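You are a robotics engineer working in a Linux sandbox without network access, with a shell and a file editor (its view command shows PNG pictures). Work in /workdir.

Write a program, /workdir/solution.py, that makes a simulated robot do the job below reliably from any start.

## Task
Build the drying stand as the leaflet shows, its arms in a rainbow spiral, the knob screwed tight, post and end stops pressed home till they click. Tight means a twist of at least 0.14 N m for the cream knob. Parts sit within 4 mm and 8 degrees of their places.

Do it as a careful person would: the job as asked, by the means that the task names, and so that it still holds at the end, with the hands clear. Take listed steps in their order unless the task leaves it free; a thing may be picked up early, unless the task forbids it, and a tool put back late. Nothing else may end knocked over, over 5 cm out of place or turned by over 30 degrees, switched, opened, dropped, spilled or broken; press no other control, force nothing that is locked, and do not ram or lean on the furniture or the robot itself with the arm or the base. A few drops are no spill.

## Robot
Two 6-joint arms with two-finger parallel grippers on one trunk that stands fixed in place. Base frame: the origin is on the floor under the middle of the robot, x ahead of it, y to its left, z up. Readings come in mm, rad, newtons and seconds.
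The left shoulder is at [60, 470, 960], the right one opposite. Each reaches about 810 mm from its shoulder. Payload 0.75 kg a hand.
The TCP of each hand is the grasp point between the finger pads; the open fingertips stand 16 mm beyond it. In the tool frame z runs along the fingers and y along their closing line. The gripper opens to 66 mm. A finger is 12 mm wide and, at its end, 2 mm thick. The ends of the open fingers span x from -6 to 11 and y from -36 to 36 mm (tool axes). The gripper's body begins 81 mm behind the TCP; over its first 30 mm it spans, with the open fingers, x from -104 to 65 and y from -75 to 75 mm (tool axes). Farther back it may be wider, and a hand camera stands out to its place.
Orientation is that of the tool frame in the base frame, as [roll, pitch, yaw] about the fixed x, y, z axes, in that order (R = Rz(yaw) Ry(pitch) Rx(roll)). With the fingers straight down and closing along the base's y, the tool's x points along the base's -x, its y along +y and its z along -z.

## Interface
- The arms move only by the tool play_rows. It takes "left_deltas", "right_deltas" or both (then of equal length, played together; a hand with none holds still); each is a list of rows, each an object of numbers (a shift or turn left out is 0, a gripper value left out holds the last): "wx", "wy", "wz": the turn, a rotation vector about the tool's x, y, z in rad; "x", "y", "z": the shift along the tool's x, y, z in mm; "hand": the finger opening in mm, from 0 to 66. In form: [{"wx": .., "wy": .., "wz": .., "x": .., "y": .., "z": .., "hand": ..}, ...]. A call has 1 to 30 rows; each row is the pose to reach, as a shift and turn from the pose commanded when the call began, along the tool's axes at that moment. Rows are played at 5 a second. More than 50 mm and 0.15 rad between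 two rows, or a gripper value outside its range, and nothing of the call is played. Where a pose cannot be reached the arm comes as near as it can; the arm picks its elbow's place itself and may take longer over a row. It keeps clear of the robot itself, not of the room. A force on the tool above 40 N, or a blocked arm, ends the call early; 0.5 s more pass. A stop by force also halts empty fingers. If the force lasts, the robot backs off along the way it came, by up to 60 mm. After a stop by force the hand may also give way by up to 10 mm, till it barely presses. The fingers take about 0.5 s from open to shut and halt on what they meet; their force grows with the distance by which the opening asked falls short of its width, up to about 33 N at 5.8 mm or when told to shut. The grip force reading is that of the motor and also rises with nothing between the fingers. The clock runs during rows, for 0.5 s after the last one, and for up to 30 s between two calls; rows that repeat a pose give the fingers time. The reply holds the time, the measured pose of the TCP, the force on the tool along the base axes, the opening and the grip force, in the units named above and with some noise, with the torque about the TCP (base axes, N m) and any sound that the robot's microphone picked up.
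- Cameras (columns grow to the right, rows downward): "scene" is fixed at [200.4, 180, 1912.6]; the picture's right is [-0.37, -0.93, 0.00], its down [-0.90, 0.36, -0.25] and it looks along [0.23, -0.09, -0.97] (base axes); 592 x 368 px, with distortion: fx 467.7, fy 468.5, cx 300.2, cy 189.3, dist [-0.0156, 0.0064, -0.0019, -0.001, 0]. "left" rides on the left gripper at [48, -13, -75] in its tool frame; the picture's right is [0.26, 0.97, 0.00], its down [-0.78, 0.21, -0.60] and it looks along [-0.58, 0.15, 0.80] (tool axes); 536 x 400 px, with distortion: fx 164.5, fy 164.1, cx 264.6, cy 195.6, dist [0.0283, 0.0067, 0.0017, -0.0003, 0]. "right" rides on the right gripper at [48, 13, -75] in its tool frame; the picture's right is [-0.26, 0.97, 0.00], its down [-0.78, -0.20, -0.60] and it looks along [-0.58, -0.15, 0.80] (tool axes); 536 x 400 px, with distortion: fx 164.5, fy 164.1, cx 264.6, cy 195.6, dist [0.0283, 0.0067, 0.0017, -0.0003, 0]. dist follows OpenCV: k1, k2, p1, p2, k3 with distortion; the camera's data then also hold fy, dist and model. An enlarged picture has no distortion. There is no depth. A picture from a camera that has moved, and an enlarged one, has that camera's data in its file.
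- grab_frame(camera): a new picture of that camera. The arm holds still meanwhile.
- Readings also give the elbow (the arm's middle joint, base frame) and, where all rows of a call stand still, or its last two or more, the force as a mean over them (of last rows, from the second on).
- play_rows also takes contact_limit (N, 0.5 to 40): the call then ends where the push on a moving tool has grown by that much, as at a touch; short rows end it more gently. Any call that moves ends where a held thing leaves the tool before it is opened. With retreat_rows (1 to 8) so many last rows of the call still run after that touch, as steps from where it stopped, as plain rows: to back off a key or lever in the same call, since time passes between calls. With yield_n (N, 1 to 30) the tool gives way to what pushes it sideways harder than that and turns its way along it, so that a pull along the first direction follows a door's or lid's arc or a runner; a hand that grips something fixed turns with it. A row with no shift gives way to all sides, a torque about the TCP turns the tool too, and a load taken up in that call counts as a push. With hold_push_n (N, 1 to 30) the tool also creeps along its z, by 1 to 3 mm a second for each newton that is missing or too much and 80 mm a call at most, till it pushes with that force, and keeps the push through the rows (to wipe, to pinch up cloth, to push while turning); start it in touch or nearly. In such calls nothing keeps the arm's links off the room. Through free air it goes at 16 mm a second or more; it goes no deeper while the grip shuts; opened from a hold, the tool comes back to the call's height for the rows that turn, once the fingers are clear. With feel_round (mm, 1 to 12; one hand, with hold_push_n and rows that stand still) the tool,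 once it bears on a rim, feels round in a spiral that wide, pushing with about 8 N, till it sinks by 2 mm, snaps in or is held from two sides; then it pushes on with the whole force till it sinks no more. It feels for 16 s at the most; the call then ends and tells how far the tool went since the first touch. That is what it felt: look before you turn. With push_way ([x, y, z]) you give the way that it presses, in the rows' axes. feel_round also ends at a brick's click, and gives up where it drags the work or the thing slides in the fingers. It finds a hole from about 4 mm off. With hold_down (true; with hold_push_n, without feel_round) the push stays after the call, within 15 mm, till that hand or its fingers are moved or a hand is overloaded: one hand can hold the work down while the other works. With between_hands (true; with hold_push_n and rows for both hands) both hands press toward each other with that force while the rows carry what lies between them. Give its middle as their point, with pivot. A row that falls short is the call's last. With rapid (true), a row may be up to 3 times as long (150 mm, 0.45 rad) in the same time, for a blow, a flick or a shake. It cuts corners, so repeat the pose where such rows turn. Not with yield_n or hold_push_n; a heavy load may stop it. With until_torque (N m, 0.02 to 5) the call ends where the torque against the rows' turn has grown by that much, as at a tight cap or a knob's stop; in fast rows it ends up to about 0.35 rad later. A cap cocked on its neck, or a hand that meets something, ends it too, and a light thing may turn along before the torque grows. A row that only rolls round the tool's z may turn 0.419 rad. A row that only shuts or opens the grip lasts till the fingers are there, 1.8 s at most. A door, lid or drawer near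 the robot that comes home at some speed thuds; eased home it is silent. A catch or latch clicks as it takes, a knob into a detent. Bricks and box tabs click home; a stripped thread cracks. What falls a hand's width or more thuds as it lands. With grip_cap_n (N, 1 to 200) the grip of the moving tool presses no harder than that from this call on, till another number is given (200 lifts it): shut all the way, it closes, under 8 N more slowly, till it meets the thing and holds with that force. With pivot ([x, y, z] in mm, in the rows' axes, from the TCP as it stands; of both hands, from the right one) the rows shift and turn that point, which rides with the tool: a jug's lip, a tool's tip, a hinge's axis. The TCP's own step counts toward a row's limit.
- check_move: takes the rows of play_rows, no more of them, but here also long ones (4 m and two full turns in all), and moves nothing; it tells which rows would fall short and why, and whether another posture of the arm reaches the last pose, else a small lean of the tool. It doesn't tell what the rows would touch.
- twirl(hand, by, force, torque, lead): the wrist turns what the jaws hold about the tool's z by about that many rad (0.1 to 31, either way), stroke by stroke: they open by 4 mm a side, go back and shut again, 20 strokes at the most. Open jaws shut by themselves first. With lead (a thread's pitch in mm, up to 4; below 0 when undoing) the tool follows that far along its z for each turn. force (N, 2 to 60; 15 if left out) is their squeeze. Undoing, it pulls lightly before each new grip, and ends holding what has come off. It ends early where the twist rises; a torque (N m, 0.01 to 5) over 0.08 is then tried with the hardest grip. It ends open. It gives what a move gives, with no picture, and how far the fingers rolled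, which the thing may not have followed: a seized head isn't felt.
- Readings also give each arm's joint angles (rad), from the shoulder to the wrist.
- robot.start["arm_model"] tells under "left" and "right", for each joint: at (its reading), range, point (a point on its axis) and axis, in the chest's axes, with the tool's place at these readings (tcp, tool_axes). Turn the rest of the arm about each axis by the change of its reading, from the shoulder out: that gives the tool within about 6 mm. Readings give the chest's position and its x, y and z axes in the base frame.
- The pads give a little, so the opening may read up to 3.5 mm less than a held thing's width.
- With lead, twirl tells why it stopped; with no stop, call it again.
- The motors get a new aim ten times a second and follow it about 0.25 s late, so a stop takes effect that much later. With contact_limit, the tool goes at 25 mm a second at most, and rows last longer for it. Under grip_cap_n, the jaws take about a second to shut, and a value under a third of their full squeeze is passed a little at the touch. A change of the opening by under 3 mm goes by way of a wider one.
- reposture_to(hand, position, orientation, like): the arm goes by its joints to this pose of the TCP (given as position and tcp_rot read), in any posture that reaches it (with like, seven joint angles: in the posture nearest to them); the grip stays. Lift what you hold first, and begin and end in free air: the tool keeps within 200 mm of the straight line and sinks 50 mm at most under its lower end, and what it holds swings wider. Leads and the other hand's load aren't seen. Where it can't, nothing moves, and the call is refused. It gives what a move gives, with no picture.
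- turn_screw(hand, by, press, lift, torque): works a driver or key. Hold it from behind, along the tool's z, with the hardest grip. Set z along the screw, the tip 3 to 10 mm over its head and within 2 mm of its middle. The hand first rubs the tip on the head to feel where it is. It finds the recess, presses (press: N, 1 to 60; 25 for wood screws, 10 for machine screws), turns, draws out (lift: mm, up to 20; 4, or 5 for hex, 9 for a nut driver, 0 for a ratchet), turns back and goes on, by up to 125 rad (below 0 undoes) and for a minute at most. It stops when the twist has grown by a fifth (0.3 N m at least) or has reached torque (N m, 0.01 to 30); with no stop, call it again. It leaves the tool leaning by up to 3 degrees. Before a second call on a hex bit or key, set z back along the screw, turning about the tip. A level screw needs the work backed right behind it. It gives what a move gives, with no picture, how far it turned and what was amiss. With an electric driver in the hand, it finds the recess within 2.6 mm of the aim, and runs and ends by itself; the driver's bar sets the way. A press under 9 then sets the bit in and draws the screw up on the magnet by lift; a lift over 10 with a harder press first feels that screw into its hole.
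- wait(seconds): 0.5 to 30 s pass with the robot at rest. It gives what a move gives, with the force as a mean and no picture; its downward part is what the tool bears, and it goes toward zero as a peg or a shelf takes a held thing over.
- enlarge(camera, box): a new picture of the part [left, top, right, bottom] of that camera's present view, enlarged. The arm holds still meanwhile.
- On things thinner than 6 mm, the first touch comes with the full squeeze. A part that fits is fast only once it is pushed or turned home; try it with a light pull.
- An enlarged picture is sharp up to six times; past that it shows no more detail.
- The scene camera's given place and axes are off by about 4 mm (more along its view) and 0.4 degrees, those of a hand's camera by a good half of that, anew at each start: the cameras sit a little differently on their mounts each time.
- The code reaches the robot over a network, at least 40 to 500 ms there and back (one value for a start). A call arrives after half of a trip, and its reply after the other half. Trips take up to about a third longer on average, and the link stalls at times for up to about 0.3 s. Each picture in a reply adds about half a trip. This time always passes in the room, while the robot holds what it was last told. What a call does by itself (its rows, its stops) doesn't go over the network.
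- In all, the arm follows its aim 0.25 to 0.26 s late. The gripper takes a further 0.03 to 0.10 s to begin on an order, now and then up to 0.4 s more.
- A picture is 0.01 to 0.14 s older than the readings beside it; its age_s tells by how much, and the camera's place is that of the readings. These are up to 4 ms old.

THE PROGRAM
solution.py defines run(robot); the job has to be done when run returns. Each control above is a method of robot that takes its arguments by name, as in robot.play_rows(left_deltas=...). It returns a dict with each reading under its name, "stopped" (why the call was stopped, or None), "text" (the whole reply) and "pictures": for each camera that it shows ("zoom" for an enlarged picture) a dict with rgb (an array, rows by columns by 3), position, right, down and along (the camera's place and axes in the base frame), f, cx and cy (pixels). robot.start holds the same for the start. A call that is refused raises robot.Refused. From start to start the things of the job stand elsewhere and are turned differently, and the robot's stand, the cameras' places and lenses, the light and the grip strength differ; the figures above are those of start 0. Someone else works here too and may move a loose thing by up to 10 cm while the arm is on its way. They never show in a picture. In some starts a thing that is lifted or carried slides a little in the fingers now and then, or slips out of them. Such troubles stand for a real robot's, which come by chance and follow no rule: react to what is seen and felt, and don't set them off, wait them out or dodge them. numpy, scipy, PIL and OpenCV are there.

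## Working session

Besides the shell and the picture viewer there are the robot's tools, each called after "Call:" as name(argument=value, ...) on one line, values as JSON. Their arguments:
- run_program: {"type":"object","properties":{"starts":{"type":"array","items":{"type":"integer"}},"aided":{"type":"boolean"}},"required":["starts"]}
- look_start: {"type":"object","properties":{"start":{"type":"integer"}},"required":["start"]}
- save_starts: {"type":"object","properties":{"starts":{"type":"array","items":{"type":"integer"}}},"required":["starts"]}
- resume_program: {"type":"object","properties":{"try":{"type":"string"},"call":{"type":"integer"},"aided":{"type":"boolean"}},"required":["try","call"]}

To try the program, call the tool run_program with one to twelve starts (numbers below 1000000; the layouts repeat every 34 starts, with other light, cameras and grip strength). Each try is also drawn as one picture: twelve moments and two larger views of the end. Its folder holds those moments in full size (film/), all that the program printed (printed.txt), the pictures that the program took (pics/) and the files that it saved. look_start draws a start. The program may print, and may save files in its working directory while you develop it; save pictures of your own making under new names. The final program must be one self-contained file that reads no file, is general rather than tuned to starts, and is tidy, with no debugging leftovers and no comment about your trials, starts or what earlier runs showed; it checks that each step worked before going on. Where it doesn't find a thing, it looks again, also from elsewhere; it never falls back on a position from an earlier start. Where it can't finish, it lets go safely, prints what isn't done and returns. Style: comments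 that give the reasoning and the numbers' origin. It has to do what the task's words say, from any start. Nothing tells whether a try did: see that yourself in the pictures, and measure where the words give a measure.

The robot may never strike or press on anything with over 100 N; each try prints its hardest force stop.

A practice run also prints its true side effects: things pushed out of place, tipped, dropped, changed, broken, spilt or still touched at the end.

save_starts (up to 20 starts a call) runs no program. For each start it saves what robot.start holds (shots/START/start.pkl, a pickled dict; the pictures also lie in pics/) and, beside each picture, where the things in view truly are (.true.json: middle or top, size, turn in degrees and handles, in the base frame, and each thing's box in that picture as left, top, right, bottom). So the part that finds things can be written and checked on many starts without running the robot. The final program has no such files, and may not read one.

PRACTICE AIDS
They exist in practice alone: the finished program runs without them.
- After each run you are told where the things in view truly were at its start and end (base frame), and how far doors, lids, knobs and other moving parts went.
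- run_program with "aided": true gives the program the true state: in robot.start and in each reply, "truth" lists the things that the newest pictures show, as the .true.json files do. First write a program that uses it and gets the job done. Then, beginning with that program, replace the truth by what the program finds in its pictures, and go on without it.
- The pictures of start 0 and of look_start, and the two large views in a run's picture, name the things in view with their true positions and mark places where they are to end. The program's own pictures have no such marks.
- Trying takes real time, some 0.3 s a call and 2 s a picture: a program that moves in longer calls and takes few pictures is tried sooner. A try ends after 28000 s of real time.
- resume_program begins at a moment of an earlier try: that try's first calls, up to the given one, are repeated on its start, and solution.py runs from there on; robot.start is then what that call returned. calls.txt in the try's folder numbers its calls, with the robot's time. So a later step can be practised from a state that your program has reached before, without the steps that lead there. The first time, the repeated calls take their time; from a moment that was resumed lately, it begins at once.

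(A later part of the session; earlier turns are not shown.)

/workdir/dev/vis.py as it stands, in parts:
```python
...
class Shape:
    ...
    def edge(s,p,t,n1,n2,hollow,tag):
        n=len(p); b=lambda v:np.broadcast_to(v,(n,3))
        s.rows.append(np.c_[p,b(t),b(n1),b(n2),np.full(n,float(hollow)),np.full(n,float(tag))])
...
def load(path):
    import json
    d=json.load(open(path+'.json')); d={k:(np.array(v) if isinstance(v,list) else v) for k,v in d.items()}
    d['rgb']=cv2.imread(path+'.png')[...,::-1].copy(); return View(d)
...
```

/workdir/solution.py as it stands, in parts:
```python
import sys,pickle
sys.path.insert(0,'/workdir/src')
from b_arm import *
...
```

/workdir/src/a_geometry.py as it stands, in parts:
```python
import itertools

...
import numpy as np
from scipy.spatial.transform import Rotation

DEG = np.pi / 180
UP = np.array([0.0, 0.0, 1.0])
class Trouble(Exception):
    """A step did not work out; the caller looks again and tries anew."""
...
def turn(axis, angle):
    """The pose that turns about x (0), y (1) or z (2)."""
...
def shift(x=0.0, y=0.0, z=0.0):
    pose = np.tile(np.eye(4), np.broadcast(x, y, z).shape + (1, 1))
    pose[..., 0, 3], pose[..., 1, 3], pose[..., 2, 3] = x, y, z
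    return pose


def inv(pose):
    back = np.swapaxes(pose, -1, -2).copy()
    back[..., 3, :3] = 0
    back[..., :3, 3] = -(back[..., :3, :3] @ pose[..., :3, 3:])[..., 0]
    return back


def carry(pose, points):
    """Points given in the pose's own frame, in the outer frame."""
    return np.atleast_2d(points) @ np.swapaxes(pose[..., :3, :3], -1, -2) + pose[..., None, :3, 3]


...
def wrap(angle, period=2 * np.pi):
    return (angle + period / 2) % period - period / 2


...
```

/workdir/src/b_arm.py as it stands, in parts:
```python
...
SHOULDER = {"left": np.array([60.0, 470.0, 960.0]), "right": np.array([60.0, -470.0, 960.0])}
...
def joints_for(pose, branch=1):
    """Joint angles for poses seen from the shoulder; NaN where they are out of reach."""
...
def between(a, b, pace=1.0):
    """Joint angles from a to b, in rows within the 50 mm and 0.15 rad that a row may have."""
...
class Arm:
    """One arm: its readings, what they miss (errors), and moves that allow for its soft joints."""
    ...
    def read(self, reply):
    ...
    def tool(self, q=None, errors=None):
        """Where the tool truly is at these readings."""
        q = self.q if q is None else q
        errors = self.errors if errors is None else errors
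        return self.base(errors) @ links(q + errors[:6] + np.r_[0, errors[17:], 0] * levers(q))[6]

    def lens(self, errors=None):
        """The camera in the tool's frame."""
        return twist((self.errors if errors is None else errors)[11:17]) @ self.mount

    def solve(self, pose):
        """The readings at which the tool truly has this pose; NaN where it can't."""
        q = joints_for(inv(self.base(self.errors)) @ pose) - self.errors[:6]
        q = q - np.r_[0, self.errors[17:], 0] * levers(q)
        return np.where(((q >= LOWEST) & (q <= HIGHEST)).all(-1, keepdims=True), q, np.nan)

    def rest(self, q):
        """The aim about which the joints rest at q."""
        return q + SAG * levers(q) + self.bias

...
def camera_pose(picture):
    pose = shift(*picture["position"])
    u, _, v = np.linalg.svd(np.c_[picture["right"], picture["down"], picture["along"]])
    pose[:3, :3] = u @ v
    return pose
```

View /tmp/a.png

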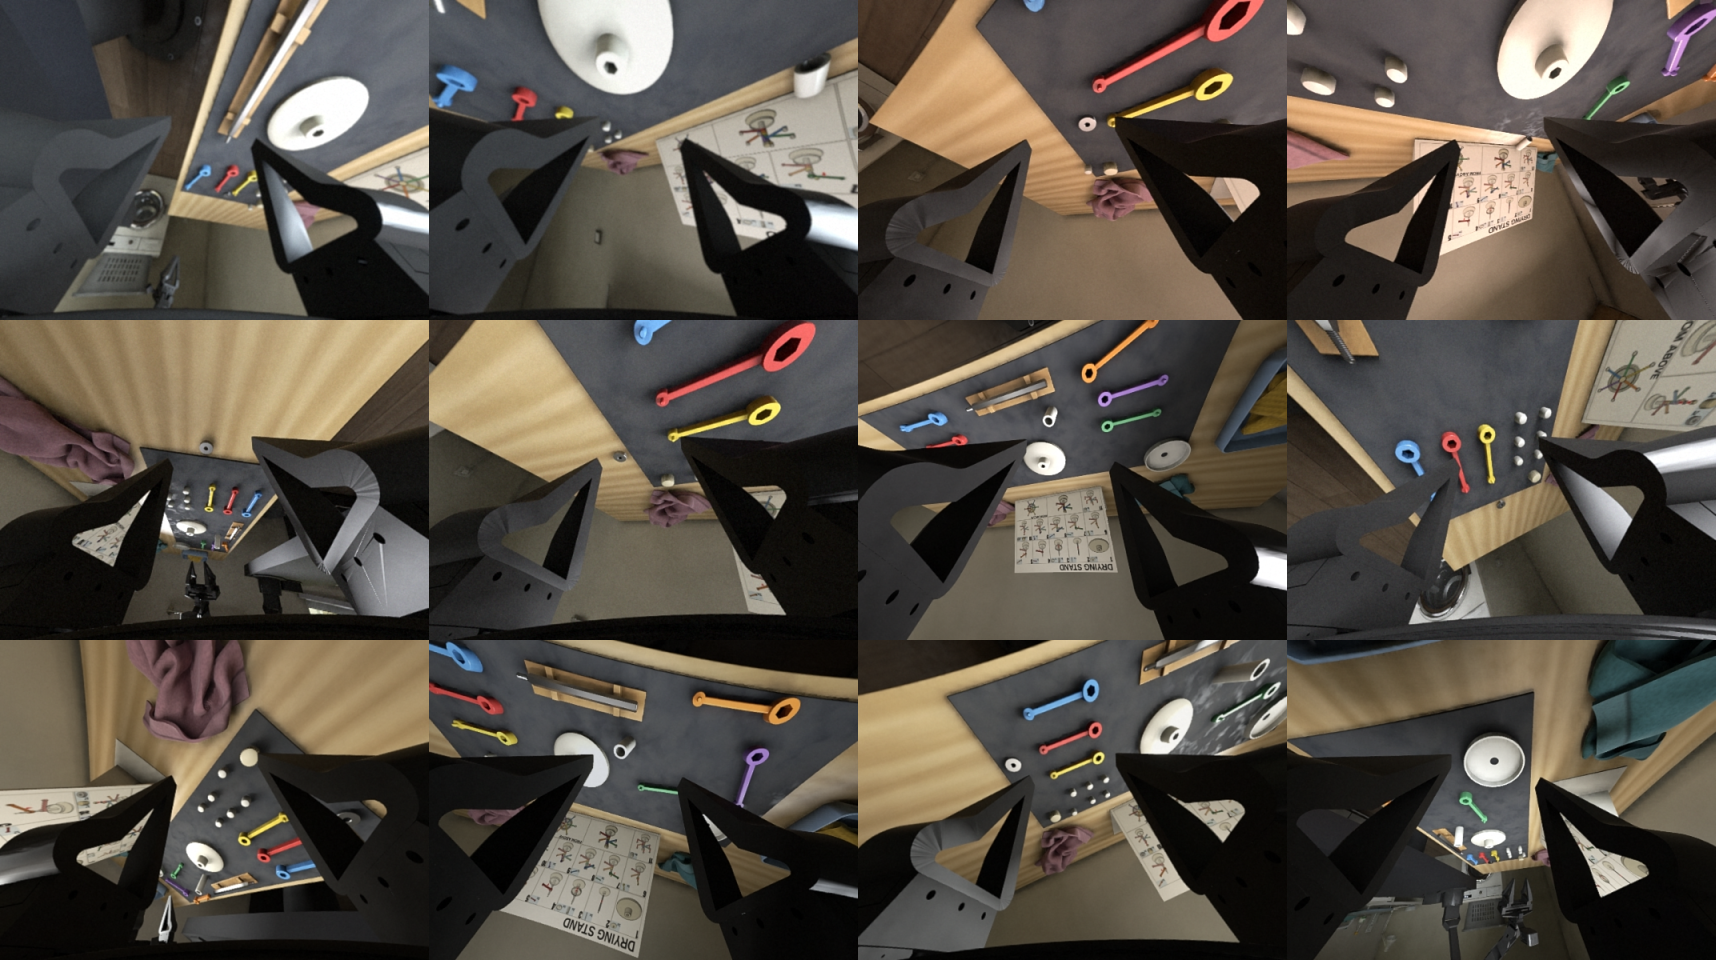

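```bash
cd /workdir/src; sed -i 's/^FRICTION = .*/FRICTION = np.array([4.0, 9.5, 7.0, 2.0, 2.0, 4.5]) \/ 1000/; s/^from scipy.spatial.transform import Rotation/from scipy.optimize import least_squares\nfrom scipy.spatial import ConvexHull\nfrom scipy.spatial.transform import Rotation/' a_geometry.py b_arm.py
cat > c_shapes.py <<'E'
from b_arm import *

# ------------------------------------------------------------------ shapes


class Shape:
    """What a thing looks like: its sharp edges, its round sides, and solids that hide what is behind."""

    def __init__(self):
        self.edges = np.zeros((0, 13))  # point, tangent, the normals of both faces, hollow or not
        self.sides, self.solids = [], []

    def add_edge(self, points, tangent, normal_a, normal_b, hollow=False):
        columns = [np.broadcast_to(v, points.shape) for v in (points, tangent, normal_a, normal_b)]
        self.edges = np.r_[self.edges, np.c_[(*columns, np.full(len(points), float(hollow)))]]

    def line(self, a, b, normal_a=UP, normal_b=UP, step=1.2):
        a, b = np.array(a, float), np.array(b, float)
        length = np.linalg.norm(b - a)
        count = int(np.clip(length / step, 2, 120))
        self.add_edge(a + np.outer((np.arange(count) + 0.5) / count, b - a), (b - a) / length,
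                      normal_a, normal_b)
        return self

    def solid(self, corners, inset=0.15):
        """A convex solid, a little inside the true one so that it doesn't hide its own edges."""
        planes = np.unique(ConvexHull(corners).equations.round(4), axis=0)
        self.solids.append((planes[:, :3], planes[:, 3] + inset, np.array(corners, float)))
        return self

    def turned(self, profile, x=0.0, hexagon=False, smooth=(), solid=True):
        """A round body or a hexagon with a flat facing x. The profile (radius, height) runs
        outwards, up and inwards; its ends only give normals, and smooth names corners with no edge."""
        profile = np.array(profile, float)
        runs = np.diff(profile, axis=0)
        normals = np.c_[runs[:, 1], -runs[:, 0]] / np.linalg.norm(runs, axis=1)[:, None]
        middle = np.array([x, 0.0, 0.0])

        def swept(pair, angle):
            return np.stack(np.broadcast_arrays(pair[0] * np.cos(angle), pair[0] * np.sin(angle), pair[1]), -1)

        flats = np.arange(6) * 60 * DEG
        corners = profile / [np.cos(30 * DEG), 1]
        for i in set(range(1, len(profile) - 1)) - set(smooth):
            if hexagon:
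                for a in flats:
                    self.line(swept(corners[i], a - 30 * DEG), swept(corners[i], a + 30 * DEG),
                              swept(normals[i - 1], a), swept(normals[i], a))
            else:
                a = np.linspace(0, 2 * np.pi, int(np.clip(7 * profile[i, 0], 24, 160)), endpoint=False)
                hollow = runs[i - 1, 0] * runs[i, 1] < runs[i - 1, 1] * runs[i, 0]
                self.add_edge(middle + swept(profile[i], a), swept((1, 0), a + np.pi / 2),
                              swept(normals[i - 1], a), swept(normals[i], a), hollow)
        for i in np.nonzero(runs[:, 1] > 1.3)[0]:
            if hexagon:
                for a in flats:
                    self.line(swept(corners[i], a + 30 * DEG), swept(corners[i + 1], a + 30 * DEG),
                              swept(normals[i], a), swept(normals[i], a + 60 * DEG))
                rings = [swept(p, flats + 30 * DEG) for p in corners[i:i + 2]]
            else:
                self.sides.append((middle, profile[i], profile[i + 1]))
                rings = [middle + swept(p, np.arange(16) * np.pi / 8) for p in profile[i:i + 2]]
            if solid:
                self.solid(np.concatenate(rings))
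        return self

    def outline(self, eye):
        """Points and tangents of the edges that face the eye, all in the shape's own frame."""
        sight = eye - self.edges[:, :3]
        sight /= np.linalg.norm(sight, axis=1)[:, None]
        facing = np.stack([(sight * self.edges[:, k:k + 3]).sum(1) for k in (6, 9)])
        seen = np.where(self.edges[:, 12] > 0, facing.min(0) > 0.05, facing.max(0) > 0.02)
        rows = [self.edges[seen, :6]]
        for middle, low, high in self.sides:
            e = eye - middle
            slope = (high[0] - low[0]) / (high[1] - low[1])
            ratio = (low[0] + slope * (e[2] - low[1])) / max(np.hypot(e[0], e[1]), 1e-6)
            if abs(ratio) < 0.98:
                count = max(int(high[1] - low[1]), 1)
                for a in np.arctan2(e[1], e[0]) + np.array([-1, 1]) * np.arccos(ratio):
                    start, end = (middle + [r * np.cos(a), r * np.sin(a), z] for r, z in (low, high))
                    rows.append(np.c_[start + np.outer((np.arange(count) + 0.5) / count, end - start),
                                      np.tile((end - start) / np.linalg.norm(end - start), (count, 1))])
        rows = np.concatenate(rows)
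        rows = rows[~self.hides(rows[:, :3], eye)]
        return rows[:, :3], rows[:, 3:]

    def hides(self, points, eye):
        hidden = np.zeros(len(points), bool)
        for normals, offsets, _ in self.solids:
            height = points @ normals.T + offsets
            rise = normals @ eye + offsets - height
            with np.errstate(divide="ignore", invalid="ignore"):
                crossing = -height / rise
            enters = np.where(rise < 0, crossing, 0).max(1, initial=0)
            hidden |= enters < np.where(rise >= 0, crossing, 1).min(1, initial=1)
        return hidden

    def corners(self):
        return np.concatenate([self.edges[:, :3]] + [corners for _, _, corners in self.solids])


def box(low, high):
    return np.array(list(itertools.product(*zip(low, high))), float)


def fingers_shape(opening):
    """The fingers in the tool's frame, 1 mm larger than they are except at the pads."""
    shape = Shape()
    for sections in ([(17.5, -7.5, 8.5, 3.2), (-30, -22, 16.5, 22.5), (-40, -25, 18.5, 24)],
                     [(-36, -25, 17, 24), (-41, -26, 24.5, 25), (-49, -28, 28, 25.5),
                      (-57, -24, 25, 25.5), (-76, -19, 22, 25.5)]):
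        # The pads slope by 4 degrees: shut, only the tips touch.
        corners = np.array([(x, opening / 2 + y, z) for z, back, front, thick in sections
                            for x in (back, front) for y in (0.06 * (16 - z) - 0.3, thick)])
        shape.solid(corners, 0).solid(corners * [1, -1, 1], 0)
    return shape


# The kit, measured in enlarged pictures (mm). Each origin is the middle of the underside.
ARM_LENGTH, HUB_HEIGHT, PAD_HEIGHT, PEG_TOP = 114.5, 18.0, 12.6, 21.5
BOSS_HEIGHT, POST_LENGTH, STUD_START = 40.0, 214.0, 195.5
MAT_SIZE, MAT_TOP, TABLE_TOP = np.array([360.0, 850.0]), 736.0, 730.0


def arm_shape():
    shape = Shape().turned([(0, 0), (15, 0), (15, 17.3), (14.4, 17.9), (0, 17.9)])
    shape.turned([(9, 17.9), (7.26, 17.9), (7.26, 0)], hexagon=True)
    shape.turned([(0, 0), (8.7, 0), (8.7, PAD_HEIGHT), (3.15, PAD_HEIGHT), (3.15, 19.5), (2, PEG_TOP),
                  (0, PEG_TOP)], x=ARM_LENGTH, smooth=[4])
    for side in (-1, 1):
        shape.line((16, side * 4.1, 12.1), (104, side * 4.1, 12.1), (0, side, 0), UP, step=2)
        shape.line((16, side * 4.1, 0), (104, side * 4.1, 0), (0, side, 0), -UP, step=2)
    return shape.solid(box((10, -4.1, -0.1), (107, 4.1, 12.1)))


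def mat_shape():
    shape = Shape()
    corners = np.array([(-1, -1, 0), (1, -1, 0), (1, 1, 0), (-1, 1, 0)]) * np.r_[MAT_SIZE / 2, 0]
    for a, b in zip(corners, np.roll(corners, 1, axis=0)):
        shape.line(a, b)
    return shape


SHAPES = {
    "foot": Shape().turned([(0, 1.8), (70, 1.8), (70, 11.1), (19, 14), (17.06, 39), (16.06, 40), (0, 40)],
                           smooth=[3]).turned([(9, 40), (7.27, 40), (7.27, 35)], hexagon=True),
    "post": Shape().turned([(0, 0), (5.7, 0), (7, 2), (7, 189), (4.2, STUD_START), (0, STUD_START)], hexagon=True)
                   .turned([(3.9, 194), (3.9, STUD_START), (3.9, 212.5), (2.7, POST_LENGTH), (0, POST_LENGTH)],
                           smooth=[1]),
    "dish": Shape().turned([(0, 1.9), (56, 1.9), (57, 18), (53.85, 18), (51.85, 3), (8.6, 3), (8.6, 0)],
                           smooth=[4], solid=False)
                   .solid([(54 * np.cos(a), 54 * np.sin(a), z) for a in np.arange(16) * np.pi / 8 for z in (0, 2.9)]),
    "sleeve": Shape().turned([(8.6, 5), (8.6, 0), (12.4, 0), (13, 0.6), (13, 59.4), (12.4, 60), (8.6, 60), (8.6, 55)]),
    "arm": arm_shape(),
    "collar": Shape().turned([(4.3, 3), (4.3, 0), (15, 0), (15, 8.4), (14.4, 9), (4.9, 9), (4.3, 8.4), (4.3, 5)]),
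    "knob": Shape().turned([(0, 0), (17, 0), (17, 21), (15, 24), (0, 24)], smooth=[2]),
    "stop": Shape().turned([(0, 1.2), (9.5, 1.2), (9.5, 16), (8.07, 19.5), (0, 19.5)], smooth=[2]),
    "mat": mat_shape(),
}
E
cat > d_views.py <<'E'
from c_shapes import *

# ---------------------------------------------------- pictures and edge fits


class View:
    """A picture of a hand's camera, with the readings at which it was taken."""

    def __init__(self, picture, arm):
        self.arm, self.rgb, self.blurs = arm, picture["rgb"], {}
        self.size = np.array(self.rgb.shape[1::-1])
        self.focal = np.array([picture["f"], picture.get("fy", picture["f"])])
        self.centre = np.array([picture["cx"], picture["cy"]])
        self.distortion = picture.get("dist")
        q = joints_for(shift(*-SHOULDER[arm.side]) @ camera_pose(picture) @ inv(arm.mount))
        self.q = q if np.all(np.abs(q - arm.q) < 0.03) else arm.q
        self.fingers = fingers_shape(arm.opening)

    def pose(self):
        return self.arm.tool(self.q) @ self.arm.lens()

    def pixels(self, points):
        """Where points given in the camera's frame lie in the picture."""
        x, y = np.moveaxis(points[..., :2] / np.maximum(points[..., 2:], 1e-3), -1, 0)
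        if self.distortion is not None:
            k1, k2, p1, p2 = self.distortion[:4]
            x, y = np.clip(x, -3, 3), np.clip(y, -3, 3)
            r2 = x * x + y * y
            gain = 1 + k1 * r2 + k2 * r2 * r2
            x, y = (x * gain + 2 * p1 * x * y + p2 * (r2 + 2 * x * x),
                    y * gain + 2 * p2 * x * y + p1 * (r2 + 2 * y * y))
        return np.stack([x, y], -1) * self.focal + self.centre

    def within(self, pixels, border=3):
        return ((pixels > border) & (pixels < self.size - 1 - border)).all(-1)

    def blurred(self, sigma):
        if sigma not in self.blurs:
            self.blurs[sigma] = cv2.GaussianBlur(self.rgb, (0, 0), sigma)
        return self.blurs[sigma]

    def open_area(self):
        """255 where neither a finger nor the picture's border is."""
        area = np.full(self.rgb.shape[:2], 255, np.uint8)
        for _, _, corners in self.fingers.solids:
            points = np.concatenate([corners[:, None] * (1 - t) + corners[None] * t for t in (0, 0.25, 0.5)])
            points = carry(inv(self.arm.lens()), points.reshape(-1, 3))
            pixels = np.clip(self.pixels(points[points[:, 2] > 5]), -2e4, 2e4)
            cv2.fillConvexPoly(area, cv2.convexHull(pixels.astype(np.int32)), 0)
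        grow = 2 * int(self.focal[0] / 50) + 1
        return cv2.erode(area, np.ones((grow, grow), np.uint8), borderValue=0)

    def sighted(self, shape, pose, others=(), gap=3):
        """The shape's edge points that can be seen, about gap pixels apart; poses are the camera's."""
        points, tangents = shape.outline(inv(pose)[:3, 3])
        near = carry(pose, points)
        pixels = self.pixels(near)
        keep = np.nonzero((near[:, 2] > 15) & self.within(pixels))[0]
        keep = keep[np.unique((pixels[keep] / gap).astype(int) @ [1, 10000], return_index=True)[1]]
        for other, place in [(self.fingers, inv(self.arm.lens())), *others]:
            if len(keep):
                back = inv(place)
                keep = keep[~other.hides(carry(back, near[keep]), back[:3, 3])]
        return points[keep], tangents[keep]

    def edges_across(self, pixels, normals, reach):
        """For each point the four clearest edges along its normal: their offsets and clearness (0 to 1)."""
        offsets, clearness = np.zeros((2, len(pixels), 4))
        levels = np.clip(np.ceil(np.log2(reach / 4)), 0, 4).astype(int)
        for level in np.unique(levels):
            k = levels == level
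            step, sigma = ((0.5, 0.7), (0.7, 0.8), (1.0, 1.2), (2.0, 2.0), (3.0, 3.0))[level]
            count = int(4 * 2 ** level / step) + 2
            along = np.arange(-count, count + 1) * step
            lines = []
            for aside in np.array([-1, 0, 1]) * (1.5 * sigma + 0.5):
                xy = (pixels[k] + aside * normals[k, ::-1] * [1, -1])[:, None] + along[:, None] * normals[k, None]
                lines.append(cv2.remap(self.blurred(sigma), xy.astype(np.float32), None,
                                       cv2.INTER_LINEAR if level else cv2.INTER_CUBIC,
                                       borderMode=cv2.BORDER_REPLICATE).astype(np.float32))
            profile = sum(lines) / 3
            slope = np.linalg.norm(profile[:, 2:] - profile[:, :-2], axis=2) * (sigma + 0.6) / (2 * step)
            # An edge that runs another way also changes the picture along the expected one.
            askew = np.linalg.norm(lines[0] - lines[2], axis=2)[:, 2:-2] * (sigma + 0.6) / (3 * sigma + 1)
            before, here, after = slope[:, :-2], slope[:, 1:-1], slope[:, 2:]
            peak = (here >= before) & (here > after) & (np.abs(along[2:-2]) <= reach[k, None] + step)
            clear = peak * here ** 2 / (here ** 2 + 5 ** 2 + 4 * askew ** 2)  # grain gives slopes up to 5
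            place = along[2:-2] + step * np.clip(
                0.5 * (before - after) / np.minimum(before - 2 * here + after, -1e-6), -0.5, 0.5)
            best = np.argsort(-clear, axis=1)[:, :4]
            offsets[k], clearness[k] = np.take_along_axis(place, best, 1), np.take_along_axis(clear, best, 1)
        return offsets, clearness


def in_the_way(shapes, poses, i):
    """The shapes whose bounding balls may hide shape i from the camera."""
    middles = np.array([carry(p, s.middle)[0] for s, p in zip(shapes, poses)])
    far = np.linalg.norm(middles, axis=1)
    radii = np.array([s.radius for s in shapes])
    cones = np.arcsin(np.minimum(radii / far, 1))
    apart = np.arccos(np.clip(middles @ middles[i] / far / far[i], -1, 1))
    close = (apart < cones + cones[i]) & (far - radii < far[i] + radii[i])
    return [(shapes[k], poses[k]) for k in np.nonzero(close)[0] if k != i and shapes[k].solids]


def fit(views, shapes, model, spread, search=None, rounds=6, wanted=None):
    """Find the numbers x for which the shapes' edges lie on those in the pictures.

    model(x) gives each shape's pose in each camera; spread is how far x may be from zero, and
    search how far the first round looks. Shapes past the first `wanted` only hide others.
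    Returns x, its covariance, and for each shape the share of its points that lie on an edge
    and their number."""
    wanted = wanted or len(shapes)
    x, prior = np.zeros(len(spread)), np.diag(1.0 / np.square(spread))
    search = np.asarray(spread if search is None else search)
    for done in range(rounds):
        poses = model(x)
        if done in (0, rounds // 2):
            slopes = np.array([(model(x + e) - poses) / e.sum() for e in np.diag(spread) * 1e-3])
            sighted = [(v, i, *view.sighted(shapes[i], poses[v, i], in_the_way(shapes, poses[v], i)))
                       for v, view in enumerate(views) for i in range(wanted) if may_show(view, shapes[i], poses[v, i])]
            sighted = [s for s in sighted if len(s[2]) >= 4]
        if not sighted:
            return x, np.linalg.inv(prior), np.zeros(wanted), np.zeros(wanted)
        found = []
        for v, i, points, tangents in sighted:
            near = carry(poses[v, i], points)
            pixels = views[v].pixels(near)
            moves = (views[v].pixels(near + 0.01 * np.eye(3)[:, None]) - pixels) / 0.01
            normals = np.einsum("kpu,pk->pu", moves, tangents @ poses[v, i, :3, :3].T)[:, ::-1] * [-1, 1]
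            normals /= np.linalg.norm(normals, axis=1)[:, None] + 1e-9
            across = np.einsum("kpu,pu->pk", moves, normals)
            rows = (across[:, :, None] * np.c_[points, np.ones(len(points))][:, None]).reshape(-1, 12)
            rows = rows @ slopes[:, v, i, :3].reshape(-1, 12).T
            # The band in which edges count narrows from round to round, down to 0.7 pixels.
            band = 0.7 + np.linalg.norm(rows * search, axis=1) * 0.5 ** done * (done < rounds - 1)
            found.append((rows, band, np.full(len(rows), i),
                          *views[v].edges_across(pixels, normals, np.minimum(2.5 * band + 1, 60))))
        rows, band, owner, offsets, clearness = (np.concatenate(a) for a in zip(*found))
        step = np.zeros(len(x))
        for narrowing in (1, 0.9, 0.8, 0.7, 0.6, 0.6):
            width = np.maximum(band * narrowing, 0.7)
            votes = clearness * np.exp(-0.5 * ((offsets - (rows @ step)[:, None]) / width[:, None]) ** 2)
            total = votes.sum(1)
            weight = total / (total + 0.15) / (0.6 ** 2 + (width - 0.7) ** 2)
            information = prior + rows.T @ (rows * weight[:, None])
            step = np.linalg.solve(information,
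                                   rows.T @ (weight * (votes * offsets).sum(1) / (total + 1e-9)) - prior @ x)
        x = x + step
    hits = (clearness * np.exp(-0.5 * (offsets - (rows @ step)[:, None]) ** 2)).max(1)
    counts = np.bincount(owner, minlength=wanted)
    return x, np.linalg.inv(information), np.bincount(owner, hits, wanted) / np.maximum(counts, 1), counts


def may_show(view, shape, pose):
    """Is the shape's bounding ball in the picture, and near enough for 2.5 mm a pixel?"""
    middle = carry(pose, shape.middle)[0]
    if np.linalg.norm(middle) < 1.5 * shape.radius:
        return True
    margin = 2 * shape.radius * view.focal[0] / max(middle[2], 1)
    return (-shape.radius < middle[2] < 2.5 * view.focal[0] + shape.radius
            and view.within(view.pixels(middle), -margin))
E
python3 - <<'E'
import re
s=open('c_shapes.py').read()
s=s.replace('''    def corners(self):
        return np.concatenate([self.edges[:, :3]] + [corners for _, _, corners in self.solids])
''','''    @functools.cached_property
    def middle(self):
        return (self.edges[:, :3].min(0) + self.edges[:, :3].max(0)) / 2

    @functools.cached_property
    def radius(self):
        return np.linalg.norm(self.edges[:, :3] - self.middle, axis=1).max()
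''')
open('c_shapes.py','w').write(s)
s=open('a_geometry.py').read().replace('import itertools','import functools\nimport itertools'); open('a_geometry.py','w').write(s)
E
cat > ../dev/tools.py <<'E'
import sys,pickle,json,glob,time
sys.path.insert(0,'/workdir/src')
from d_views import *
np.set_printoptions(precision=2,suppress=True,linewidth=190)
def grid(ims,cols,out='/tmp/a.png',scale=1):
    h=max(i.shape[0] for i in ims);w=max(i.shape[1] for i in ims)
    M=np.zeros(((len(ims)+cols-1)//cols*h,cols*w,3),np.uint8)
    for k,i in enumerate(ims): M[k//cols*h:k//cols*h+i.shape[0],k%cols*w:k%cols*w+i.shape[1]]=i
    cv2.imwrite(out,M if scale==1 else cv2.resize(M,None,fx=scale,fy=scale,interpolation=cv2.INTER_AREA))
def draw(view,items,cam=False,mask=True,text=None):
    im=view.rgb[...,::-1].copy(); C=np.eye(4) if cam else inv(view.pose())
    shapes=[s for s,_ in items]; poses=[C@p for _,p in items]
    for i,(s,p) in enumerate(zip(shapes,poses)):
        P,_=view.sighted(s,p,in_the_way(shapes,poses,i),gap=5)
        for u in view.pixels(carry(p,P)) if len(P) else []: cv2.circle(im,tuple(np.round(u*8).astype(int)),5,(255,0,255),-1,cv2.LINE_AA,3)
    if mask: cv2.drawContours(im,cv2.findContours(view.open_area(),cv2.RETR_LIST,cv2.CHAIN_APPROX_SIMPLE)[0],-1,(0,120,0),1)
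    if text: cv2.putText(im,text,(5,390),0,.5,(0,255,255),1,cv2.LINE_AA)
    return im
def load_survey(s,run='011'):
    st,log=pickle.load(open(f'/workdir/runs/{run}_start{s}/survey.pkl','rb'))
    R=type('R',(),{'start':st}); arms={k:Arm(R,k) for k in ('right','left')}; views=[]
    for side,q,op,ps in log:
        a=arms[side]; a.q,a.opening=q,op
        for p in ps: p['rgb']=cv2.imdecode(p['rgb'],1); views.append(View(p,a))
    return arms,views,st['truth']
STARTS=(0,1,2,3,5,8,11,14,17,19)
E
cd ../dev; cat > t14.py <<'E'
from tools import *
# hue statistics of arms / look at masks
ims=[]
for s in (1,19):
    arms,views,truth=load_survey(s)
    for k in (18,19,20,27): ims.append(draw(views[k],[]))
grid(ims,4,scale=.8)
E
python3 t14.py
```

```text
(no output)
```

View /tmp/a.png

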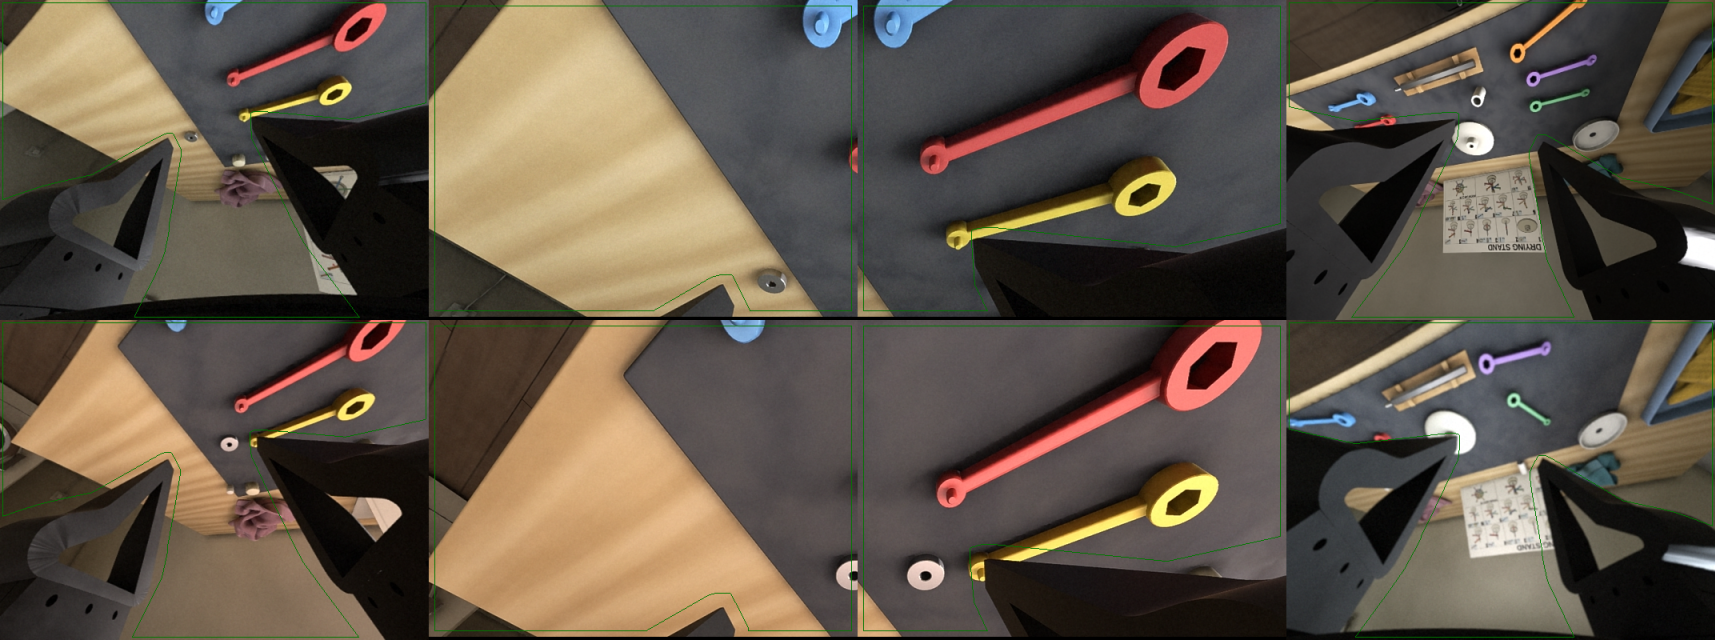

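```bash
cd /workdir/src; cat > e_finding.py <<'E'
from d_views import *

# ------------------------------------------------------- finding the parts
# The leaflet's order of the arms, bottom first, with their hues in degrees.
HUES = {"red": 0, "orange": 27, "yellow": 50, "green": 135, "blue": 210, "purple": 270}
CELL = 1.5  # mm a pixel in top views
WHOLE_TABLE = np.array([[150.0, -850.0], [850.0, 700.0]])


class TopView:
    """Pictures laid onto the table, rows along x and columns along y."""

    def __init__(self, region, floor=lambda x, y: MAT_TOP + 0 * x):
        self.corner = np.array(region[0], float)
        self.size = (np.ceil((np.array(region[1]) - self.corner) / CELL / 4) * 4).astype(int)
        # Projected at every fourth cell, and filled in between.
        self.x, self.y = np.meshgrid(*[c + CELL * (np.arange(0, n, 4) + 1.5) for c, n in zip(self.corner, self.size)],
                                     indexing="ij")
        self.floor = floor(self.x, self.y)

    def lay(self, view, height):
        """The part of the map that the view shows, its colours at that height, and their worth."""
        camera = view.pose()
        near = carry(inv(camera), np.stack([self.x, self.y, self.floor + height], -1))
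        pixels = view.pixels(near)
        steep = (camera[2, 3] - self.floor - height) / np.linalg.norm(near, axis=-1)
        coarse = near[..., 2] / view.focal[0] / np.maximum(steep, 0.05)  # mm a pixel
        worth = view.within(pixels, 0) * (near[..., 2] > 20) * (steep > 0.4) * steep ** 2 / (1 + (coarse / 1.5) ** 4)
        rows, columns = np.nonzero(worth > 0.01)
        if len(rows) < 20:
            return None
        part = np.s_[rows.min():rows.max() + 1, columns.min():columns.max() + 1]
        pixels, worth = (cv2.resize(a[part].astype(np.float32), None, fx=4, fy=4) for a in (pixels, worth))
        sigma = float(np.clip(np.round(0.8 * CELL / np.median(coarse[rows, columns])) / 2, 0.5, 4))
        colours = cv2.remap(view.blurred(sigma), pixels, None, cv2.INTER_LINEAR)
        worth *= cv2.erode(cv2.remap(view.open_area, pixels, None, cv2.INTER_NEAREST), np.ones((3, 3))) > 0
        return tuple(slice(4 * s.start, 4 * s.stop) for s in part), colours, worth

    def colours(self, views, height=0.0):
        total = np.zeros((*self.size, 4), np.float32)
        for part, colours, worth in filter(None, (self.lay(v, height) for v in views)):
            total[part] += np.dstack([colours * worth[..., None], worth])
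        return (total[..., :3] / (total[..., 3:] + 1e-6)).astype(np.uint8)

    def edges(self, views, height):
        """Edges that all pictures show at this height, as vectors of twice their direction."""
        total = np.zeros((*self.size, 3), np.float32)
        for part, colours, worth in filter(None, (self.lay(v, height) for v in views)):
            along_x, along_y = (cv2.Sobel(colours, cv2.CV_32F, *d, scale=1 / 8) for d in ((0, 1), (1, 0)))
            xx, yy, xy = ((a * b) @ np.ones(3, np.float32)
                          for a, b in ((along_x, along_x), (along_y, along_y), (along_x, along_y)))
            gain = worth / (xx + yy + 8 ** 2)
            total[part] += np.dstack([(xx - yy) * gain, 2 * xy * gain, worth])
        return total[..., :2] / (total[..., 2:] + 0.02)

    def matches(self, edges, shape, rest, height, headings, count):
        """The best places and headings for the shape's outline from above, lying as rest says."""
        points, tangents = shape.outline(inv(rest)[:3, :3] @ [0, 0, 1e4])
        points, tangents = carry(rest, points), tangents @ rest[:3, :3].T
        keep = (np.abs(points[:, 2] - height) < 7.5) & (np.abs(tangents[:, 2]) < 0.5)
        points, directions = points[keep], np.arctan2(tangents[keep, 1], tangents[keep, 0]) + np.pi / 2
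        middle = np.r_[(points.min(0) + points.max(0))[:2] / 2, 0]
        half = int(np.linalg.norm((points - middle)[:, :2], axis=1).max() / CELL) + 2
        best, angles = np.full(self.size, -1.0, np.float32), np.zeros(self.size)
        for angle in headings:
            cells = np.round(carry(turn(2, angle), points - middle)[:, :2] / CELL).astype(int) + half
            cells, first = np.unique(cells, axis=0, return_index=True)
            score = 0
            for k, wave in enumerate((np.cos, np.sin)):
                kernel = np.zeros((2 * half + 1,) * 2, np.float32)
                kernel[tuple(cells.T)] = wave(2 * (directions[first] + angle)) / len(cells)
                score = score + cv2.filter2D(edges[..., k], -1, kernel, borderType=cv2.BORDER_CONSTANT)
            angles[score > best] = angle
            best = np.maximum(best, score)
        found = []
        for _ in range(count):
            cell = np.unravel_index(best.argmax(), best.shape)
            found.append((best[cell], shift(*(self.corner + CELL * np.array(cell))) @ turn(2, angles[cell])
                          @ shift(*-middle) @ rest))
            cv2.circle(best, (int(cell[1]), int(cell[0])), 8, -1, -1)
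        return found


def hue_and_depth(colours):
    hue, saturation, value = cv2.split(cv2.cvtColor(colours, cv2.COLOR_RGB2HSV))
    return hue * 2.0, saturation / 255, value


def coloured_arms(view):
    """Rough poses of the arms that a picture shows whole and apart from other things, by colour."""
    top = TopView(WHOLE_TABLE)
    laid = top.lay(view, 9.0)
    if laid is None:
        return {}
    part, colours, worth = laid
    hue, saturation, value = hue_and_depth(colours)
    rim = cv2.dilate((worth < 0.004).astype(np.uint8), np.ones((3, 3)), borderValue=1) > 0
    found = {}
    for name, own in HUES.items():
        near = np.abs(wrap(hue - own, 360)) < (12 if own < 90 else 28)
        mask = near & (saturation > (0.4 if own < 90 else 0.25)) & (value > 70)
        _, labels, stats, _ = cv2.connectedComponentsWithStats(mask.astype(np.uint8))
        area = stats[:, cv2.CC_STAT_AREA] * CELL ** 2
        for k in np.nonzero((area > 1100) & (area < 3600))[0]:  # an arm covers 1600 mm2 from above
            points = top.corner + CELL * (np.argwhere(labels == k) + [part[0].start, part[1].start])
            middle = points.mean(0)
            axes = np.linalg.svd(points - middle, full_matrices=False)[2]
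            along, across = axes @ (points - middle).T
            if 115 < np.ptp(along) < 170 and np.ptp(across) < 55 and not rim[labels == k].any():
                way = axes[0] * np.sign(np.mean(along ** 3))  # the hub is the heavy end
                found[name] = shift(*middle, MAT_TOP) @ turn(2, np.arctan2(way[1], way[0])) @ shift(-47.0)
    return found


def align_roughly(arms, views):
    """First estimate of the arms' errors: the coloured arms must lie alike in all pictures."""
    marks = np.array([[0.0, 0, 9], [100, 0, 9]])
    sights = [(view, name, carry(inv(view.pose()) @ pose, marks), pose)
              for view in views for name, pose in coloured_arms(view).items()]
    names = sorted({name for _, name, _, _ in sights})
    if len(names) < 3:
        raise Trouble("too few of the coloured arms are in sight")
    guess = {}
    for name in names:
        poses = np.array([pose for _, n, _, pose in sights if n == name])
        guess[name] = poses[np.abs(poses[:, None] - poses[None])[..., :2, 3].sum((1, 2)).argmin()]
    model = joint_model(arms, [s[0] for s in sights], [guess[n] for n in names])
    spread = np.r_[np.tile(ERROR_SPREAD, len(arms)), np.tile([30, 30, 0.2], len(names))]
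    rays = np.array([s[2] for s in sights])
    rays /= np.linalg.norm(rays, axis=-1, keepdims=True)

    def misses(x):
        poses = model(x * spread)[np.arange(len(sights)), [names.index(s[1]) for s in sights]]
        off = np.cross(carry(poses, marks), rays) / 2.5  # a blob's middle is good to some 2.5 mm
        off *= (1 + (off ** 2).sum(-1, keepdims=True) / 4) ** -0.3
        return np.r_[off.ravel(), x]

    x = least_squares(misses, np.zeros(len(spread)), max_nfev=25).x * spread
    return dict(zip(names, model(x, adopt=True)))


def joint_model(arms, views, poses):
    """The model for fitting each arm's errors together with a shift and turn of each flat-lying thing."""
    start = np.array([arm.errors for arm in arms])
    owner = np.array([arms.index(view.arm) for view in views])
    q, poses = np.array([view.q for view in views]), np.array(poses)

    def model(x, adopt=False):
        errors, moves = start + x[:start.size].reshape(start.shape), x[start.size:].reshape(-1, 3).T
        moved = turn(2, moves[2]) @ poses
        moved[:, :3, 3] = poses[:, :3, 3] + np.c_[moves[0], moves[1], 0 * moves[0]]
        cameras = np.zeros((len(views), 4, 4))
        for k, arm in enumerate(arms):
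            cameras[owner == k] = arm.tool(q[owner == k], errors[k]) @ arm.lens(errors[k])
            if adopt:
                arm.errors = errors[k]
        return moved if adopt else inv(cameras)[:, None] @ moved
    return model


def align_finely(arms, views, shapes, poses, slack):
    """Fit the arms' errors and the poses of flat-lying things to all edges in all pictures."""
    model = joint_model(arms, views, poses)
    spread = np.r_[np.tile(ERROR_SPREAD, len(arms)), np.tile([10, 10, 0.1], len(poses))]
    search = slack * np.r_[np.tile(ERROR_SPREAD, len(arms)) / 12, np.tile([1, 1, 0.01], len(poses))]
    x, _, shares, _ = fit(views, shapes, model, spread, search, rounds=6)
    return model(x, adopt=True), shares
E
sed -i 's/    def open_area(self):/    @functools.cached_property\n    def open_area(self):/' d_views.py; sed -i 's/open_area()/open_area/' ../dev/tools.py
cd ../dev; cat > t15.py <<'E'
from tools import *
from e_finding import *
ims=[]
for s in (STARTS if len(sys.argv)<2 else map(int,sys.argv[1:])):
    arms,views,truth=load_survey(s); A=list(arms.values()); t=time.time()
    g=align_roughly(A,views[::3]); t1=time.time(); e0=np.array([a.errors for a in A])
    poses,sh=align_finely(A,views,[SHAPES['arm']]*len(g),list(g.values()),2.)
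    poses,sh2=align_finely(A,views,[SHAPES['arm']]*len(g),poses,.5)
    tr={t['name'].split()[0]:t for t in truth if 'arm' in t['name']}
    print(s,'t',round(t1-t,1),round(time.time()-t1,1),sh,sh2,'err',np.array([carry(p,[54,0,0])[0,:2]-tr[n]['centre'][:2] for n,p in zip(g,poses)]).round(0).tolist())
    for a,e in zip(A,e0): print('   ',a.errors[:6]/DEG,a.errors[6:9],a.errors[9:11]/DEG,a.errors[11:14],a.errors[14:]/DEG)
    pickle.dump(([a.errors for a in A],dict(zip(g,poses))),open(f'/tmp/cal{s}.pkl','wb'))
    top=TopView(WHOLE_TABLE); ims.append(top.colours(views,10)[::-1,::-1,::-1])
grid(ims[:4],2,scale=.85)
E
python3 t15.py 0 1 14 19
```

```text
0 t 0.9 3.6 [0.75 0.66 0.25 0.68 0.75 0.33] [0.77 0.65 0.25 0.66 0.74 0.34] err [[3.0, 8.0], [2.0, 8.0], [-6.0, -374.0], [0.0, 6.0], [3.0, 9.0], [1.0, 10.0]]
    [ 1.45  6.86 -4.76 -2.95  0.12 -2.16] [-1.6  -6.   -2.27] [ 2.33 -1.91] [3.82 1.43 1.69] [-0.2  -0.64 -0.03  1.73 -2.54  0.9   4.12]
    [ 0.89 -0.45  0.34 -1.97 -0.12  0.38] [-0.65  6.06  1.16] [-0.3   0.08] [-0.89  2.    1.28] [-0.04 -0.1   0.01 -0.16  0.13 -0.61 -1.01]
1 t 1.0 3.7 [0.62 0.57 0.31 0.65 0.67 0.74] [0.62 0.56 0.31 0.64 0.66 0.72] err [[-0.0, 6.0], [-6.0, -5.0], [17.0, -276.0], [-6.0, -6.0], [-0.0, 6.0], [-0.0, 6.0]]
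    [ 0.8  -0.02  0.03 -1.29 -0.32 -0.35] [-0.16  4.55  4.33] [-0.14 -0.03] [0.84 2.64 0.18] [ 0.1  -0.07 -0.01 -0.13 -0.04 -2.26 -1.39]
    [ 1.4  -1.01 -0.25 -1.33  1.46  2.41] [ 1.8  -5.77  2.72] [-0.19  1.32] [ 1.43 -5.06 -3.26] [-0.33 -1.23  0.04 -0.58 -0.31 -2.29  0.87]
14 t 1.1 2.7 [0.45 0.74 0.75 0.75 0.76 0.8 ] [0.45 0.74 0.76 0.76 0.77 0.8 ] err [[-1.0, 1.0], [-3.0, -0.0], [-3.0, 0.0], [-2.0, -0.0], [-1.0, 2.0], [-1.0, 2.0]]
    [ 0.18 -0.03  0.49  0.31 -0.08  1.25] [ 0.5   0.17 -1.32] [ 0.13 -0.37] [-0.47  3.22  2.23] [ 0.24  0.09  0.02 -0.16  0.13 -0.2   0.2 ]
    [ 0.07  0.05 -0.39  0.26  0.85  0.63] [ 0.97 -1.29  0.19] [-0.15  0.11] [ 0.34 -3.37 -2.29] [-0.01  0.2   0.01  0.01 -0.58  1.03  0.97]
19 t 1.1 3.9 [0.57 0.38 0.31 0.38 0.51 0.48] [0.59 0.38 0.33 0.38 0.52 0.5 ] err [[-15.0, -5.0], [-24.0, -1.0], [-1.0, -360.0], [-24.0, -1.0], [-15.0, -5.0], [-14.0, -5.0]]
    [ -1.11 -12.23   5.35   3.17   0.42   0.94] [  2.86   8.13 -22.07] [0.01 1.95] [-5.65  6.87 -3.81] [ 1.41  0.08  0.03 -2.65 -1.16 -3.65 -0.43]
    [ -1.84 -12.46   7.85   3.3   -0.27   2.82] [  2.02  -9.16 -18.79] [ 0.99 -0.09] [-5.1  -9.16  1.28] [-1.1   0.76  0.05 -3.48  2.92 -4.84  1.44]
```

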